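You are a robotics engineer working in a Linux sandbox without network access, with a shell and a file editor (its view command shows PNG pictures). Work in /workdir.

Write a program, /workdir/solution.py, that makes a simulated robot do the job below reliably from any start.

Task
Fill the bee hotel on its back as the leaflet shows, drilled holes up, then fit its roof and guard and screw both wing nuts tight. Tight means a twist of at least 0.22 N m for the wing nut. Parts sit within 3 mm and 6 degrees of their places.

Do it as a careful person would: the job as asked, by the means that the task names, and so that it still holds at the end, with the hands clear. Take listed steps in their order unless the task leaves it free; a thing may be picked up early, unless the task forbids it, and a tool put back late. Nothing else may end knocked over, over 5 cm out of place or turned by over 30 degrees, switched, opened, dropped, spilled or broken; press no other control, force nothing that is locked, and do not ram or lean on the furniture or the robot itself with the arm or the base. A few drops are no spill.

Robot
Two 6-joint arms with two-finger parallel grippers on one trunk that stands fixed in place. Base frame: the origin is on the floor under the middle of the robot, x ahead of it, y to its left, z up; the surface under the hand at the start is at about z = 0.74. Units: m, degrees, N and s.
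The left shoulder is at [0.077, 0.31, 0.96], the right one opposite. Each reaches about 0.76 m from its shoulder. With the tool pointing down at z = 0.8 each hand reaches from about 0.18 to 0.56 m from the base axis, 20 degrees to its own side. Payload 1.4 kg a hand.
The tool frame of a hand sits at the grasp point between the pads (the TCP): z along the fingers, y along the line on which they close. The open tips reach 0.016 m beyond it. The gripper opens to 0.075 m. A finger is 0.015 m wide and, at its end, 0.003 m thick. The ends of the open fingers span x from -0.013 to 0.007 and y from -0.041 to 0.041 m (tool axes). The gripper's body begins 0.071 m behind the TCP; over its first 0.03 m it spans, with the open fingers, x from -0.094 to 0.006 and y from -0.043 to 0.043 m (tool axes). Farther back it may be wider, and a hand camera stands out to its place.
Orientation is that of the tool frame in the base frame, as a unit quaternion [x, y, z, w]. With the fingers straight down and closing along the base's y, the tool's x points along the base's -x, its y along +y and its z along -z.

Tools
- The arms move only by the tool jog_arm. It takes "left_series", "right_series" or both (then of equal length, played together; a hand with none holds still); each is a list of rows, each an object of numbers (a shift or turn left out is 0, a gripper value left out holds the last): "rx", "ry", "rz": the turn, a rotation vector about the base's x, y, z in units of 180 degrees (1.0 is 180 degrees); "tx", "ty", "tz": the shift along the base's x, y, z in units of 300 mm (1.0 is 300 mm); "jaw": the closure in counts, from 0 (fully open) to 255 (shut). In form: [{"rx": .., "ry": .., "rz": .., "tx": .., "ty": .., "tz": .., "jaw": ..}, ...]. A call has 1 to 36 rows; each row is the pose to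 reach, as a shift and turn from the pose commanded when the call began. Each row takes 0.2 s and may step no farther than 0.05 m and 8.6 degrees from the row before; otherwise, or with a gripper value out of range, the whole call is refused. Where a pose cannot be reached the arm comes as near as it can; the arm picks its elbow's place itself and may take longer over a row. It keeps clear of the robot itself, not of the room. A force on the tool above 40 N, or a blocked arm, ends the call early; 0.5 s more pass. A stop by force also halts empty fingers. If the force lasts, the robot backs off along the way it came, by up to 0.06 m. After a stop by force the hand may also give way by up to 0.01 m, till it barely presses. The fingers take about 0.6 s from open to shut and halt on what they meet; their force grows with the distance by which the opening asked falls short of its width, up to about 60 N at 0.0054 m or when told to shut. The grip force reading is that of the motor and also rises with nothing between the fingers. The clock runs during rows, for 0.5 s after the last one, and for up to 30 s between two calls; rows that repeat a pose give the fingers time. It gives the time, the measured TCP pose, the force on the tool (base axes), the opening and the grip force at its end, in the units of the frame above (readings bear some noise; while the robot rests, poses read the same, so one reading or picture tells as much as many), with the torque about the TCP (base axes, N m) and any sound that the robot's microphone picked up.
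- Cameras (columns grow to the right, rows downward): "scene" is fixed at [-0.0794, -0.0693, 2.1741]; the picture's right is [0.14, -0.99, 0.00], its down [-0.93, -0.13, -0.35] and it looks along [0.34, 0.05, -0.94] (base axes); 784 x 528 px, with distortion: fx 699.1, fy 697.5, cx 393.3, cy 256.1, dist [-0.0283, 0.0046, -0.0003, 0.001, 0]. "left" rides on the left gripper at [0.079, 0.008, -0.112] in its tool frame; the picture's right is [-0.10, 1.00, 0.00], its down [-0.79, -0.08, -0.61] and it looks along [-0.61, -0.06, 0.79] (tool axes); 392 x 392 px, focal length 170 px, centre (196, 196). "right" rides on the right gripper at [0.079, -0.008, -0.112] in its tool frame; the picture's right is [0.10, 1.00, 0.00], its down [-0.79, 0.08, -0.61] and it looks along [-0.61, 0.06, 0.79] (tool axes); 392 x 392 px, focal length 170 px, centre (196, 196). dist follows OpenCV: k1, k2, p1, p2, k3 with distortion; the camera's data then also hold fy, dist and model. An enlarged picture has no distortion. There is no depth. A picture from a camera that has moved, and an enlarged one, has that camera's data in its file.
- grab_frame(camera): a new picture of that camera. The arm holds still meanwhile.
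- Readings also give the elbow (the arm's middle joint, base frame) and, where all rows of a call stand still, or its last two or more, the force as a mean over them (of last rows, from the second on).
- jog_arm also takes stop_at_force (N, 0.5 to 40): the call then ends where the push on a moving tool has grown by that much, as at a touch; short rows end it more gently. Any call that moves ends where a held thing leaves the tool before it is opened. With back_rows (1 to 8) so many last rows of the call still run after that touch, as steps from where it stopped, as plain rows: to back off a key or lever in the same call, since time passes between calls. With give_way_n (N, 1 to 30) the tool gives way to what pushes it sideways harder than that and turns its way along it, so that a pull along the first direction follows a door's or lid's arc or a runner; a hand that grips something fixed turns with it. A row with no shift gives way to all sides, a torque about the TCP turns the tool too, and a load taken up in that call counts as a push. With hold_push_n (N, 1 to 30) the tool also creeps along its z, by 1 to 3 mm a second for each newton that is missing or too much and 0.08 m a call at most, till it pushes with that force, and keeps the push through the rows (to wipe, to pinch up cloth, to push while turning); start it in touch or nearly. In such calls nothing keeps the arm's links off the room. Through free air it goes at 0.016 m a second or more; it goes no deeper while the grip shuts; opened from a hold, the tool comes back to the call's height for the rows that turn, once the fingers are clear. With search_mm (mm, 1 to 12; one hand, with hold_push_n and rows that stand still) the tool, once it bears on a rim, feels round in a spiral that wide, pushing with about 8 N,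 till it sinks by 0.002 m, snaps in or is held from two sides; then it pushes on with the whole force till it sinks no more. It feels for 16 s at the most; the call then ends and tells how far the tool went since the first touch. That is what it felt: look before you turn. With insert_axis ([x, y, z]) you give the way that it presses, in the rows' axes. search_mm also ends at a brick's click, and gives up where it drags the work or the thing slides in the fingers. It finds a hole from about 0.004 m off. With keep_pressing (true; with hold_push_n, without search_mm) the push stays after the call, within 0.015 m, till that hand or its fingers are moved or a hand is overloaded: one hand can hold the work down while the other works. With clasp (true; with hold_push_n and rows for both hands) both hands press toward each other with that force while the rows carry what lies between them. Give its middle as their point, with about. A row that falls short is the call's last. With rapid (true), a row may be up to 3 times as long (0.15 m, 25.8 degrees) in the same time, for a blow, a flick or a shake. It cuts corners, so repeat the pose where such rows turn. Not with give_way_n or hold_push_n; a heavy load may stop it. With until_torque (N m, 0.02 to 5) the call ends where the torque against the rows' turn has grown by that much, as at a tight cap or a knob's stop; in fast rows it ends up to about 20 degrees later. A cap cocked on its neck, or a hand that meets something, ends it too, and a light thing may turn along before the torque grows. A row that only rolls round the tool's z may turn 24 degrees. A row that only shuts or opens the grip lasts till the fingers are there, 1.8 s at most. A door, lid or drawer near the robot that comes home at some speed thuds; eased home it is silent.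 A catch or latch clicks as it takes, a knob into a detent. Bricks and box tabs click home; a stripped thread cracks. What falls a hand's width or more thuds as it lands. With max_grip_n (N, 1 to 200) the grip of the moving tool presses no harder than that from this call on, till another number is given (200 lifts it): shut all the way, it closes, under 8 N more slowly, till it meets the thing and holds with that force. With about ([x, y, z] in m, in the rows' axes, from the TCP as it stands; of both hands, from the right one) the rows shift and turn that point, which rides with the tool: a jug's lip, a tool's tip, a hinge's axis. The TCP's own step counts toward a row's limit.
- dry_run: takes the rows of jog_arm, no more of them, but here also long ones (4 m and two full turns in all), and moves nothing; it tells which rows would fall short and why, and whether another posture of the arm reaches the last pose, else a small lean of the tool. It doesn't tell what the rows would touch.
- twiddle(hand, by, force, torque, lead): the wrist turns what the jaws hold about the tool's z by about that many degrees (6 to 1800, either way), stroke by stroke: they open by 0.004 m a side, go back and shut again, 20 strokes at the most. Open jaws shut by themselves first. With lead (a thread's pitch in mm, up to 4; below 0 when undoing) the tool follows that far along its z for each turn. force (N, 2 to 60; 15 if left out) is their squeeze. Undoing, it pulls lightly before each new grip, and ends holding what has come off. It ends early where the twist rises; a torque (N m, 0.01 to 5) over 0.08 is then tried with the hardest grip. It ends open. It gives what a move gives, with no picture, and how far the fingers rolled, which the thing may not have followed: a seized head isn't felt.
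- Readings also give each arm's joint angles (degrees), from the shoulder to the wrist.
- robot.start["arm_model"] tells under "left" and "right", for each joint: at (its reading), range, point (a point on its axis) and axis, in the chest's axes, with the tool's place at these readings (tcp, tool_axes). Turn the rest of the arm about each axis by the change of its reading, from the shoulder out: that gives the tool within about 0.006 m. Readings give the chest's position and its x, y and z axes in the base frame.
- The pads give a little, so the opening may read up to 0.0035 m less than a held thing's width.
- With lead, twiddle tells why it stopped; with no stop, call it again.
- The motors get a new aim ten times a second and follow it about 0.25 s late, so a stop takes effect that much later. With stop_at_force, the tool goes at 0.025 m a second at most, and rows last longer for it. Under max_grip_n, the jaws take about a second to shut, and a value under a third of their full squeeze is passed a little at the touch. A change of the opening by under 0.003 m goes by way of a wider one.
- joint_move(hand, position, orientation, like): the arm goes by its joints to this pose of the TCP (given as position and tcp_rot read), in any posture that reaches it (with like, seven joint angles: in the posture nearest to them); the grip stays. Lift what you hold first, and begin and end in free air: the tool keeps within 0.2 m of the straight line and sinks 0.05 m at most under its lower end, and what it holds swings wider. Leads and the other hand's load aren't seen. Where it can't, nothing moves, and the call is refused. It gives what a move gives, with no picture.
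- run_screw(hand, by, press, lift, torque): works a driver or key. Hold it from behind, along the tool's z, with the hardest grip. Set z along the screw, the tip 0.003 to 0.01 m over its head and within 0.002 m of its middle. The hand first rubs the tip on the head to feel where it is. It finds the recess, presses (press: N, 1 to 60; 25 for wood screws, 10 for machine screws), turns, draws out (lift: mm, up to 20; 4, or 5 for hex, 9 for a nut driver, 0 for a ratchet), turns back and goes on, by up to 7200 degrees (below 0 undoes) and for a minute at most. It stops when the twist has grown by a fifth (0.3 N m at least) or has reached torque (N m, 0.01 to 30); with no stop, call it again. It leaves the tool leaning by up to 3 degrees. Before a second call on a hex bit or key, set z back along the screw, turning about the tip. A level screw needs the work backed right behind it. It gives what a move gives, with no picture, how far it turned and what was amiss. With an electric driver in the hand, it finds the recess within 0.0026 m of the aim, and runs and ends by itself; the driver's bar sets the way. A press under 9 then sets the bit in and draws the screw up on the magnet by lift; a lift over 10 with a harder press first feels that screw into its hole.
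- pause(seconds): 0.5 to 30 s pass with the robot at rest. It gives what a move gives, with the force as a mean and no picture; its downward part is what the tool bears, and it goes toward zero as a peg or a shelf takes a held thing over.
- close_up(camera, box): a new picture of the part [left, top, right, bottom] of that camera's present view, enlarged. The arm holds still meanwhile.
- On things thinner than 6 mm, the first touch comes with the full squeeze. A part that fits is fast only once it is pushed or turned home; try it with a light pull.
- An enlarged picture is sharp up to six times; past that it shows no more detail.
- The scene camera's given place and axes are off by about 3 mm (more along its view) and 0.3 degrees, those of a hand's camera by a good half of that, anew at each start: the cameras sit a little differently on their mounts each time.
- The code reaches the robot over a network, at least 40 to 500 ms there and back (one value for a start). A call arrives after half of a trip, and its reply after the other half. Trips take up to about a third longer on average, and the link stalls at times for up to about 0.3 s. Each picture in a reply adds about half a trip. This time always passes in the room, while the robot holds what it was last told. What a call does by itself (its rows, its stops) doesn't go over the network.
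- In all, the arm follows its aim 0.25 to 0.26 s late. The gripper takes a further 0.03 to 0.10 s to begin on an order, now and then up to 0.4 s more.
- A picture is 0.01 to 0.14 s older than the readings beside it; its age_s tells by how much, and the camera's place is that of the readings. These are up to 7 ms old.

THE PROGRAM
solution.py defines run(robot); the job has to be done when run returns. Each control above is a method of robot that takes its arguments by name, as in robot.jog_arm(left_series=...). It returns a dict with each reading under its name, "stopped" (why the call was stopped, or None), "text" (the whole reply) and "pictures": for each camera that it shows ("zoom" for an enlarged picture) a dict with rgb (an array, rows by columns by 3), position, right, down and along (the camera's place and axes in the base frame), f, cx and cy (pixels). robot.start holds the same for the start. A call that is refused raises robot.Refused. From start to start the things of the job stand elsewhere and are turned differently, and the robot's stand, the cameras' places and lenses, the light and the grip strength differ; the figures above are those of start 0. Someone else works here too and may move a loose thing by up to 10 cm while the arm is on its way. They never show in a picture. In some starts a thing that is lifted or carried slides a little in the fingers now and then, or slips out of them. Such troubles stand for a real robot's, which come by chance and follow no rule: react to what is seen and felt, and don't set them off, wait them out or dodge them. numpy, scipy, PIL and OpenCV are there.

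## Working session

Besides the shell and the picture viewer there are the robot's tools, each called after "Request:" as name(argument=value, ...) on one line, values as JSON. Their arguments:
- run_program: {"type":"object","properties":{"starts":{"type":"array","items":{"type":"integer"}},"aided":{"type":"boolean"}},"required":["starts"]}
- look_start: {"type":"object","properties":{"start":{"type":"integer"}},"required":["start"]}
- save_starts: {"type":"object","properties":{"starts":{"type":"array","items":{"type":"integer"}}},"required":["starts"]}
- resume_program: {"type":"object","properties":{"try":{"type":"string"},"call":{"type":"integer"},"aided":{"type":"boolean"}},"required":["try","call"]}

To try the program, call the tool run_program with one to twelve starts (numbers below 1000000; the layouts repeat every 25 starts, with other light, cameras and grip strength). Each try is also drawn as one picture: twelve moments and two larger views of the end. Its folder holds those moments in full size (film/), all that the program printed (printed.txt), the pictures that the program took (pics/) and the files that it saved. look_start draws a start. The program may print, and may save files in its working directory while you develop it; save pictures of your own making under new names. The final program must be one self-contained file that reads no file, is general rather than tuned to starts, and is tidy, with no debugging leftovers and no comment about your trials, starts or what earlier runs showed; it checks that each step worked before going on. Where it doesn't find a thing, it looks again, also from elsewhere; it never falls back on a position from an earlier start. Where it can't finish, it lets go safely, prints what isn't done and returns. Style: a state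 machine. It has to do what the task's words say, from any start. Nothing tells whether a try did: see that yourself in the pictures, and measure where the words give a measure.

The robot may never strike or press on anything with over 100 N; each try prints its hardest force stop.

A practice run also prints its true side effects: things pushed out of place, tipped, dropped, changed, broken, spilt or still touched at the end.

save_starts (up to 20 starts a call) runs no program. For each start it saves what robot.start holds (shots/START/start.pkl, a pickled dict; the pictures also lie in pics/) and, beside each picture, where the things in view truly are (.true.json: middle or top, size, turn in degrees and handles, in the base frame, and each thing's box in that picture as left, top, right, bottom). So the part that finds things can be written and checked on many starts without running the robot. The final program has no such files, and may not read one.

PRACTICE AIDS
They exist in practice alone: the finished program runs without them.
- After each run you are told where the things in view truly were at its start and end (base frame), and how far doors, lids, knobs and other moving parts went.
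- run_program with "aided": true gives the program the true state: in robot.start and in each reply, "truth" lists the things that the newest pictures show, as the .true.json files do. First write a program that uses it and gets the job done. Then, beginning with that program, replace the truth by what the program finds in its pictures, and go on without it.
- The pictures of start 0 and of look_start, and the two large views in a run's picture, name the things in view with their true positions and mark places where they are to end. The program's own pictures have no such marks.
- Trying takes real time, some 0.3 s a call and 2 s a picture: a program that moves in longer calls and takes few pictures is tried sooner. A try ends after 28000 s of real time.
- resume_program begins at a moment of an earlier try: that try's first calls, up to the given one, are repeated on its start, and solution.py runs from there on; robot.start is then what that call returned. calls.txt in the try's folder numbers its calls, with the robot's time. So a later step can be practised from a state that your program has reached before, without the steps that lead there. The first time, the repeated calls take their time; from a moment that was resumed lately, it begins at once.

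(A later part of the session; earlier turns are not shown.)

```bash
cd /workdir; wc -l src/*.py; ls exp v | head -150
```

```text
  215 src/arm.py
   56 src/calib.py
   77 src/cam.py
  178 src/find.py
  115 src/fit.py
  132 src/geom.py
   62 src/kin.py
  113 src/kinds.py
   79 src/plan.py
  212 src/planner.py
  131 src/shape.py
  186 src/things.py
  137 src/world.py
 1693 total
exp:
__pycache__
ana.py
case_id.py
dev.py
drv.py
guard_id.py
ident.py
lab.py
nut_id.py
oldcam.py
rec.py
roof_id.py
t10.py
t11.py
t12.py
t13.py
t14.py
t15.py
t16.py
t17.py
t18.py
t19.py
t2.py
t20.py
t21.py
t22.py
t23.py
t3.py
t4.py
t5.py
t6.py
t7.py
t8.py
t9.py

v:
Cs.pkl
Cs2.pkl
Cs3.pkl
a.png
b.png
big_0.pkl
big_10.pkl
big_26.pkl
big_30.pkl
big_33.pkl
big_36.pkl
big_4.pkl
big_52.pkl
big_56.pkl
big_59.pkl
big_7.pkl
big_78.pkl
cal_0.pkl
cal_10.pkl
cal_26.pkl
cal_30.pkl
cal_33.pkl
cal_36.pkl
cal_4.pkl
cal_52.pkl
cal_56.pkl
cal_59.pkl
cal_7.pkl
cal_78.pkl
found_0.pkl
found_10.pkl
found_26.pkl
found_30.pkl
found_33.pkl
found_36.pkl
found_4.pkl
found_52.pkl
found_56.pkl
found_59.pkl
found_7.pkl
found_78.pkl
p1.txt
p2.txt
sight.pkl
src_old
state.pkl
state2.pkl
state3.pkl
survey_0.pkl
survey_10.pkl
survey_26.pkl
survey_30.pkl
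survey_33.pkl
survey_36.pkl
survey_4.pkl
survey_52.pkl
survey_56.pkl
survey_59.pkl
survey_7.pkl
survey_78.pkl
```

```bash
cd /workdir/src; cat geom.py kin.py shape.py things.py
```

```text
import math
import numpy as np
import cv2

X, Y, Z = np.eye(3)


def vec(*a):
    return np.array(a, float)


def unit(v):
    v = np.asarray(v, float)
    return v / max(np.linalg.norm(v), 1e-12)


def norm(v):
    return float(np.linalg.norm(v))


def cross(a, b):
    return np.array([a[1] * b[2] - a[2] * b[1], a[2] * b[0] - a[0] * b[2], a[0] * b[1] - a[1] * b[0]])


def wrap(angle, period=360.0):
    return (angle + period / 2) % period - period / 2


def excess(value, limit, scale):
    """A cost that is zero up to the limit and one at `scale` beyond it."""
    return (np.maximum(value - limit, 0) / scale) ** 2


def some(rows, most):
    return rows[np.linspace(0, len(rows) - 1, min(most, len(rows))).astype(int)]


def rot(v):
    """Rotation matrix of a rotation vector in radians."""
    return cv2.Rodrigues(np.array(v, float))[0]


def turn(axis, degrees):
    return rot(unit(axis) * math.radians(degrees))


def rotvec(R):
    s = vec(R[2, 1] - R[1, 2], R[0, 2] - R[2, 0], R[1, 0] - R[0, 1]) / 2
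    n, c = norm(s), (np.trace(R) - 1) / 2
    if c < -0.99:
        return cv2.Rodrigues(np.ascontiguousarray(R))[0].ravel()
    return s * (math.atan2(n, c) / n) if n > 1e-12 else s


def angle_between(a, b):
    return math.degrees(math.atan2(norm(cross(a, b)), float(np.dot(a, b))))


def heading(v):
    return math.degrees(math.atan2(v[1], v[0]))


def pose(R=None, p=None):
    T = np.eye(4)
    if R is not None:
        T[:3, :3] = R
    if p is not None:
        T[:3, 3] = p
    return T


def inv(T):
    return pose(T[:3, :3].T, -T[:3, :3].T @ T[:3, 3])


def apply(T, points):
    return np.asarray(points, float) @ T[:3, :3].T + T[:3, 3]


def carried(poses, points):
    """The points as each of many poses places them."""
    return np.asarray(points, float) @ np.swapaxes(poses[..., :3, :3], -1, -2) + poses[..., None, :3, 3]


def shifted(T, d):
    step = np.zeros((*np.shape(d)[:-1], 4, 4))
    step[..., :3, 3] = d
    return T + step


def turned(T, R, about):
    return pose(R @ T[:3, :3], about + R @ (T[:3, 3] - about))


def nudged(T, d):
    """T shifted by d[:3] and turned about its own origin by d[3:], both in the outer frame."""
    return pose(rot(d[3:]) @ T[:3, :3], T[:3, 3] + d[:3])


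def difference(A, B):
    """The nudge that takes B to A."""
    return np.concatenate([A[:3, 3] - B[:3, 3], rotvec(A[:3, :3] @ B[:3, :3].T)])


def between(A, B, s):
    return nudged(A, difference(B, A) * s)


def orthonormal(M):
    U, _, Vt = np.linalg.svd(M)
    return U @ Vt


def quat_matrix(q):
    x, y, z, w = unit(q)
    return np.array([[1 - 2 * (y * y + z * z), 2 * (x * y - z * w), 2 * (x * z + y * w)],
                     [2 * (x * y + z * w), 1 - 2 * (x * x + z * z), 2 * (y * z - x * w)],
                     [2 * (x * z - y * w), 2 * (y * z + x * w), 1 - 2 * (x * x + y * y)]])


def matrix_quat(R):
    v = rotvec(R)
    a = norm(v)
    return np.append(unit(v) * math.sin(a / 2), math.cos(a / 2))


DOWN = np.diag([-1.0, 1.0, -1.0])


def tool_axes(azimuth, lean, roll=0.0):
    """Fingers lean by `lean` from straight down toward `azimuth`; `roll` turns the hand about them."""
    return turn(Z, azimuth) @ turn(Y, -lean) @ turn(Z, roll) @ DOWN
from geom import *

ARM_BASE = {"left": vec(0.06, 0.3, 0.96), "right": vec(0.06, -0.3, 0.96)}
MIRROR = {"left": -1.0, "right": 1.0}
JOINT_LOW = vec(-148, -88, 2, -88, 2, -118)
JOINT_HIGH = vec(173, 118, 175, 88, 178, 118)
JOINT_HOME = vec(0, 0, 90, 90, 90, 0)
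JOINT_POINTS = np.array([[0, 0, 0], [0.02, 0, 0], [0.02, 0, 0.264], [0.265, 0, 0.324], [0.265, 0, 0.25],
                         [0.265, 0, 0.2147]])
TCP_HOME = vec(0.221, 0, 0.0837)
UPPER_ARM, FOREARM, FOREARM_BEND = 0.264, math.hypot(0.245, 0.06), math.atan2(0.06, 0.245)
STRETCHED = 22.0


def chain(side, q):
    """Tool pose, joint points and joint axes at the joint angles q (degrees)."""
    m = MIRROR[side]
    axes = np.array([[0, 0, m], [0, 1, 0], [0, 1, 0], [0, 1, 0], [-m, 0, 0], [0, 0, -m]], float)
    R, t = np.eye(3), ARM_BASE[side].copy()
    P, A = np.zeros((6, 3)), np.zeros((6, 3))
    for j in range(6):
        P[j], A[j] = R @ JOINT_POINTS[j] + t, R @ axes[j]
        R = R @ rot(axes[j] * math.radians(q[j] - JOINT_HOME[j]))
        t = P[j] - R @ JOINT_POINTS[j]
    return pose(R @ DOWN, R @ TCP_HOME + t), P, A


def forward(side, q):
    return chain(side, q)[0]


def jacobian(side, q):
    """Tool shift (m) and turn (rad) per radian of each joint."""
    T, P, A = chain(side, q)
    return np.vstack([np.cross(A, T[:3, 3] - P).T, A.T])


def inverse(side, T):
    """Joint angles for one or many tool poses, with the elbow up; NaN where a pose is too far."""
    m = MIRROR[side]
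    x, z = T[..., :3, 0], T[..., :3, 2]
    w = T[..., :3, 3] - 0.044 * x - 0.1663 * z - ARM_BASE[side]
    a = np.arctan2(w[..., 1], w[..., 0])
    ca, sa = np.cos(a), np.sin(a)
    z_out, z_side = z[..., 0] * ca + z[..., 1] * sa, z[..., 1] * ca - z[..., 0] * sa
    lean = np.arctan2(z_out, -z[..., 2])
    r = np.hypot(w[..., 0], w[..., 1]) - 0.074 * np.sin(lean) - 0.02
    h = w[..., 2] + 0.074 * np.cos(lean)
    c = (r * r + h * h - UPPER_ARM ** 2 - FOREARM ** 2) / (2 * UPPER_ARM * FOREARM)
    bend = np.arccos(np.where(np.abs(c) < 1, c, np.nan))
    shoulder = np.arctan2(r, h) - np.arctan2(FOREARM * np.sin(bend), UPPER_ARM + FOREARM * c)
    elbow = bend + FOREARM_BEND
    ahead = np.stack([ca * np.cos(lean), sa * np.cos(lean), np.sin(lean)], -1)
    roll = np.arctan2((ahead * T[..., :3, 1]).sum(-1), -(ahead * x).sum(-1))
    return np.degrees(np.stack([m * a, shoulder, elbow, math.pi - lean - shoulder - elbow,
                                math.pi / 2 - m * np.arcsin(np.clip(z_side, -1, 1)), m * roll], -1))


def joint_margin(q):
    """Degrees left to the nearest joint limit or to the stretched elbow."""
    margin = np.minimum(np.minimum(q - JOINT_LOW, JOINT_HIGH - q).min(-1), (q[..., 2] - STRETCHED) / 2)
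    return np.nan_to_num(margin, nan=-90.0)
from geom import *
import functools
from scipy.spatial import ConvexHull


class Shape:
    """The model of a thing: convex solids that hide and collide, and the edges that show in a picture."""

    def __init__(self, spacing=0.004):
        self.spacing = spacing
        self.hulls, self.barrels, self.starts = [], [], []
        self.planes = np.zeros((0, 4))
        self.points, self.tangents = np.zeros((0, 3)), np.zeros((0, 3))
        self.corners, self.middle, self.half, self.radius = np.zeros((0, 3)), np.zeros(3), np.zeros(3), 0.0

    def _steps(self, length, least=2):
        n = max(least, int(length / self.spacing + 0.37))
        return (np.arange(n) + 0.5) / n

    def _add(self, points, tangents):
        self.points = np.vstack([self.points, points])
        self.tangents = np.vstack([self.tangents, np.broadcast_to(tangents, np.shape(points))])

    def line(self, a, b):
        a, b = np.array(a, float), np.array(b, float)
        self._add(a + np.outer(self._steps(norm(b - a)), b - a), unit(b - a))

    def path(self, corners, z):
        for a, b in zip(corners, corners[1:]):
            self.line((*a, z), (*b, z))

    def ring(self, x, y, z, radius):
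        a = self._steps(2 * math.pi * radius, 10) * 2 * math.pi
        c, s = np.cos(a), np.sin(a)
        self._add(np.stack([x + radius * c, y + radius * s, np.full_like(a, z)], 1), np.stack([-s, c, 0 * a], 1))

    def plate(self, outline, half):
        """The edges of a flat piece whose outline is given in x and z."""
        for (xa, za), (xb, zb) in zip(outline, outline[1:] + outline[:1]):
            self.line((xa, -half, za), (xa, half, za))
            for y in (-half, half):
                self.line((xa, y, za), (xb, y, zb))

    def solid(self, corners):
        self.hulls.append(np.array(corners, float))
        planes = ConvexHull(self.hulls[-1]).equations
        self.starts.append(len(self.planes))
        self.planes = np.vstack([self.planes, planes[np.unique(np.round(planes, 5), axis=0, return_index=True)[1]]])
        self.corners = np.vstack(self.hulls)
        self.half = np.ptp(self.corners, axis=0) / 2
        self.middle = self.corners.min(0) + self.half
        self.radius = float(np.linalg.norm(self.corners - self.middle, axis=1).max())

    def spheres(self):
        """Its outer corners and balls that fill it, as rows of x, y, z and radius."""
        step = max(0.008, self.radius / 7)
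        low, high = self.corners.min(0), self.corners.max(0)
        axes = [np.linspace(a + min(step, b - a) / 2, b - min(step, b - a) / 2, round((b - a) / step + 0.5)) for a, b in zip(low, high)]
        grid = np.stack(np.meshgrid(*axes), -1).reshape(-1, 3)
        grid = grid[self.distance(grid) < 0]
        balls = np.column_stack([grid, np.minimum((grid - low).min(1), (high - grid).min(1)).clip(0, step / 2)])
        outer = some(self.corners[ConvexHull(self.corners).vertices], 32)
        return np.vstack([balls, np.column_stack([outer, np.zeros(len(outer))])])

    def prism(self, outline, z0, z1, edges=True):
        self.solid([(x, y, z) for x, y in outline for z in (z0, z1)])
        if edges:
            for z in (z0, z1):
                self.path(list(outline) + [outline[0]], z)
            for x, y in outline:
                self.line((x, y, z0), (x, y, z1))

    def box(self, x0, x1, y0, y1, z0, z1, edges=True):
        self.prism([(x0, y0), (x1, y0), (x1, y1), (x0, y1)], z0, z1, edges)

    def cylinder(self, x, y, radius, z0, z1):
        sides = 16 if radius > 0.0085 else 8
        self.prism([(x + radius * math.cos(a), y + radius * math.sin(a))
                    for a in np.arange(sides) * 2 * math.pi / sides], z0, z1, False)
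        self.barrels.append((x, y, radius, z0 + (z1 - z0) * self._steps(z1 - z0)))

    def edges(self, eye):
        """Edge points and their directions as seen from the eye, in the thing's own frame."""
        points, tangents = [self.points], [self.tangents]
        for x, y, radius, heights in self.barrels:
            toward = math.atan2(eye[1] - y, eye[0] - x)
            half = math.acos(min(1.0, radius / max(math.hypot(eye[0] - x, eye[1] - y), 1e-9)))
            for a in (toward - half, toward + half):
                points.append(np.stack([np.full_like(heights, x + radius * math.cos(a)),
                                        np.full_like(heights, y + radius * math.sin(a)), heights], 1))
                tangents.append(np.tile(Z, (len(heights), 1)))
        return np.vstack(points), np.vstack(tangents)

    def distance(self, points):
        """Lower bound of each point's distance to the thing, below zero inside it."""
        return np.maximum.reduceat(self.planes[:, :3] @ points.T + self.planes[:, 3:], self.starts).min(0)

    def entry(self, eye, points, grow=0.0):
        """Where each line of sight first enters the thing: 0 at the eye, 1 at the point, inf if never."""
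        at_eye = (self.planes[:, :3] @ eye + self.planes[:, 3] - grow)[:, None].astype(np.float32)
        slope = (self.planes[:, :3] @ (points - eye).T).astype(np.float32)
        slope[slope == 0] = 1e-12
        t = -at_eye / slope
        enter = np.maximum.reduceat(np.where(slope < 0, t, 0), self.starts)
        leave = np.minimum.reduceat(np.where(slope > 0, t, np.inf), self.starts)
        return np.where(enter < leave, enter, np.inf).min(0)


class Body:
    """A shape at a pose."""

    def __init__(self, shape, T):
        self.shape, self.T = shape, T

    @property
    def middle(self):
        return apply(self.T, self.shape.middle)

    @property
    def corners(self):
        return apply(self.T, self.shape.corners)

    def local(self, points):
        return (points - self.T[:3, 3]) @ self.T[:3, :3]

    def distance(self, points):
        return self.shape.distance(self.local(points))

    def hides(self, eye, points, grow):
        return self.shape.entry(self.local(eye), self.local(points), grow) < 1
from shape import *

TABLE, TRAY = 0.74, 0.748
LENGTH = 0.058
RIM, FLOOR, PEG_TOP, STUD_TOP, STUD_X = 0.072, 0.012, 0.038, 0.094, 0.0786
CANE_PEGS = [(-0.0365 + i * 0.0212, -0.031 + j * 0.0135) for j in (1, -1) for i in (1, 0, -1)]
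TUBE_PEGS = [(0.0365 + i * 0.016, 0.031 + j * 0.01325) for j in (1, -1) for i in (1, -1)]
LUG_TOP, LEDGE = 0.0587, 0.0055
GUARD_PLATE = 0.007
TRAY_HALF = (0.16, 0.15)
TABLE_FRONT, TABLE_LEFT, TABLE_RIGHT = -0.207, 0.368, -0.962


def case_shape():
    s = Shape(0.005)
    outer, inner, groove, half = (0.085, 0.074), (0.0691, 0.0583), (0.0741, 0.0632), 0.0046
    s.box(-outer[0], outer[0], -outer[1], outer[1], 0, FLOOR, False)
    for a in (-1, 1):
        s.box(a * groove[0], a * outer[0], -outer[1], outer[1], 0, RIM, False)
        s.box(-outer[0], outer[0], a * groove[1], a * outer[1], 0, RIM, False)
        for b in (-1, 1):
            s.box(a * inner[0], a * outer[0], b * half, b * outer[1], 0, RIM, False)
            s.box(a * half, a * outer[0], b * inner[1], b * outer[1], 0, RIM, False)
            s.path([(a * x, b * y) for x, y in ((groove[0], 0), (groove[0], half), (inner[0], half), inner,
                                                (half, inner[1]), (half, groove[1]), (0, groove[1]))], RIM)
            s.line((a * outer[0], b * outer[1], 0), (a * outer[0], b * outer[1], RIM))
            s.line((a * inner[0], b * half, FLOOR), (a * inner[0], b * half, RIM))
            s.line((a * half, b * inner[1], FLOOR), (a * half, b * inner[1], RIM))
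        s.cylinder(a * STUD_X, 0, 0.0029, RIM, STUD_TOP)
        s.prism([(a * 0.017, 0.074), (a * 0.027, 0.074), (a * 0.028, 0.083), (a * 0.0117, 0.083)], 0, LUG_TOP, False)
    for pegs, radius in ((CANE_PEGS, 0.0047), (TUBE_PEGS, 0.0082)):
        for x, y in pegs:
            s.cylinder(x, y, radius, FLOOR, PEG_TOP - 0.0008)
            s.ring(x, y, PEG_TOP, radius - 0.0009)
    s.box(0.0353, 0.0377, -inner[1], -0.005, FLOOR, 0.032, False)
    for z in (0, RIM):
        s.path([(a * outer[0], b * outer[1]) for a, b in ((1, 1), (-1, 1), (-1, -1), (1, -1), (1, 1))], z)
    return s


def divider_shape(half, notch_up):
    s, t, n = Shape(), 0.0039, 0.0047
    edge, root, back = (LENGTH, LENGTH - 0.0292, 0) if notch_up else (0, 0.0292, LENGTH)
    outline = [(-half, back), (half, back), (half, edge), (n, edge), (n, root), (-n, root), (-n, edge), (-half, edge)]
    s.plate(outline, t)
    s.box(-half, half, -t, t, root, back, False)
    for a in (-1, 1):
        s.box(a * n, a * half, -t, t, 0, LENGTH, False)
    return s


def pipe_shape(radius, bore):
    s = Shape(0.003)
    s.cylinder(0, 0, radius, 0, LENGTH)
    for z, inward in ((0, 0.0005), (LENGTH, -0.0005)):
        s.ring(0, 0, z + inward, radius - 0.0002)
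        s.ring(0, 0, z, bore)
    return s


def block_shape():
    s = Shape()
    s.box(-0.0144, 0.0144, -0.0254, 0.0254, 0, LENGTH)
    return s


def log_shape():
    s = Shape()
    s.cylinder(0, 0, 0.025, 0, LENGTH)
    for z in (0.0003, LENGTH - 0.0003):
        s.ring(0, 0, z, 0.0248)
    return s


ROOF_FOOT, ROOF_APEX, ROOF_BOARD, ROOF_TOP = 0.0868, 0.0461, 0.0092, 0.0865


def roof_shape():
    s = Shape(0.005)
    s.prism([(-ROOF_FOOT, 0), (ROOF_FOOT, 0), (0, ROOF_APEX)], 0, 0.06)
    s.prism([(-0.0103, 0), (-0.0157, -0.009), (0.0157, -0.009), (0.0103, 0)], 0, 0.06)
    out = unit([ROOF_APEX, ROOF_FOOT])
    end = vec(0.0983, ROOF_APEX * (1 - 0.0983 / ROOF_FOOT))
    for a in (-1, 1):
        s.prism([(0, ROOF_APEX), end * (a, 1), (end + out * ROOF_BOARD) * (a, 1),
                 (0, ROOF_APEX + ROOF_BOARD / out[1])], 0, ROOF_TOP)
    return s


def guard_shape():
    s = Shape(0.005)
    outer, inner, bar = (0.0868, 0.0719), (0.0712, 0.0602), 0.009
    for z in (0, GUARD_PLATE):
        s.path([(a * outer[0], b * outer[1]) for a, b in ((1, 1), (-1, 1), (-1, -1), (1, -1), (1, 1))], z)
        for b in (-1, 1):
            s.path([(a * inner[0], b * y) for a, y in ((1, bar), (-1, bar), (-1, inner[1]), (1, inner[1]), (1, bar))], z)
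    for a in (-1, 1):
        s.box(a * inner[0], a * outer[0], -outer[1], outer[1], 0, GUARD_PLATE, False)
        s.box(-outer[0], outer[0], a * inner[1], a * outer[1], 0, GUARD_PLATE, False)
        s.ring(a * STUD_X, 0, GUARD_PLATE, 0.0035)
    s.box(-outer[0], outer[0], -bar, bar, 0, GUARD_PLATE, False)
    s.box(-0.0287, 0.0287, -0.0056, 0.0056, GUARD_PLATE, 0.0223)
    return s


def nut_shape():
    s = Shape(0.002)
    s.cylinder(0, 0, 0.0072, 0, 0.0115)
    for z in (0, 0.0115):
        s.ring(0, 0, z, 0.0071)
        s.ring(0, 0, z, 0.0036)
    for a in (-1, 1):
        wing = [(a * x, z) for x, z in ((0.0072, 0.0028), (0.0119, 0.0043), (0.0177, 0.0127), (0.0162, 0.0203),
                                        (0.0114, 0.0203), (0.0072, 0.0115))]
        s.plate(wing, 0.0016)
        s.solid([(x, y, z) for x, z in wing for y in (-0.0016, 0.0016)])
    return s


def tray_shape():
    s = Shape(0.006)
    s.box(-TRAY_HALF[0], TRAY_HALF[0], -TRAY_HALF[1], TRAY_HALF[1], 0, TRAY - TABLE)
    for x, radius, row in ((-0.119, 0.004, np.arange(-0.121, 0.12, 0.048)), (-0.053, 0.007, np.arange(-0.063, 0.12, 0.058))):
        for y in row:
            s.cylinder(x, y, radius, 0.008, 0.018)
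            s.ring(x, y, 0.018, radius)
    for x in (0.08, 0.135):
        for y in (0.01, 0.09):
            s.box(x - 0.011, x + 0.011, y - 0.009, y + 0.009, 0.008, 0.018, False)
    s.path([(0.25, TABLE_LEFT), (TABLE_FRONT, TABLE_LEFT), (TABLE_FRONT, -0.3)], 0)
    return s


def board_shape():
    s = Shape(0.006)
    s.box(-TRAY_HALF[0], TRAY_HALF[0], -TRAY_HALF[1], TRAY_HALF[1], 0, TRAY - TABLE)
    for y in (-0.047, 0.113):
        s.box(-0.103, -0.001, y - 0.005, y + 0.005, 0.008, 0.017)
    for x in (-0.103, -0.025):
        s.cylinder(x, -0.113, 0.002, 0.008, 0.018)
    return s


def leaflet_shape():
    s = Shape(0.008)
    s.solid([(x, y, z) for x, z in ((0, 0), (0.149, 0.26), (0.17, 0)) for y in (-0.21, 0.21)])
    s.line((0, -0.21, 0.003), (0, 0.21, 0.003))
    for y in (-0.21, 0.21):
        s.line((0, y, 0.003), (0.149, y, 0.26))
    return s


FINGER = ((0.016, -0.005, 0.0045, 0.0022), (-0.015, -0.029, 0.007, 0.0068), (-0.06, -0.08, 0.009, 0.024))


@functools.lru_cache(None)
def hand_shape(gap_mm):
    """The fingers, each a thin tip on a thick root, and the gripper's body, in the tool frame."""
    s = Shape()
    for side in (-1, 1):
        for pair in zip(FINGER, FINGER[1:]):
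            s.solid([(x, side * (gap_mm / 2000 + y), z) for z, x0, x1, thick in pair for x in (x0, x1) for y in (0, thick)])
    s.box(-0.094, 0.009, -0.06, 0.06, -0.2, -0.061, False)
    return s


@functools.lru_cache(None)
def hand_spheres(gap_mm, camera_side):
    """Balls that fill the hand, as rows of x, y, z and radius in the tool frame."""
    rows, table = [], np.array(FINGER)[::-1].T
    for z in (0.0147, 0.01, 0.004, -0.003, -0.011, -0.02, -0.03, -0.042, -0.054):
        x0, x1, thick = (np.interp(z, table[0], column) for column in table[1:])
        for x in np.linspace(x0 + thick / 2, x1 - thick / 2, round((x1 - x0) / max(0.004, 1.2 * thick)) + 1):
            rows += [(x, side * (gap_mm / 2000 + thick / 2), z, thick / 2) for side in (-1, 1)]
    rows += [(x, y, -0.076, 0.02) for x in (-0.08, -0.056, -0.032, -0.008) for y in (-0.032, -0.011, 0.011, 0.032)]
    rows += [(-0.08, 0, -0.103, 0.018)] + [(x, 0, -0.128, 0.01) for x in (0.01, 0.035, 0.06)]
    rows += [(-0.044, 0, z, 0.04) for z in (-0.11, -0.14, -0.17, -0.2, -0.24)]
    return np.array(rows + [(0.087, camera_side * 0.008, -0.124, 0.019)])


def trunk_shape():
    s = Shape()
    s.box(-0.3, 0.155, -0.435, 0.435, 0.6, 0.89, False)
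    for y in (-0.3, 0.3):
        s.cylinder(0.06, y, 0.065, 0.885, 1.025)
    return s
```

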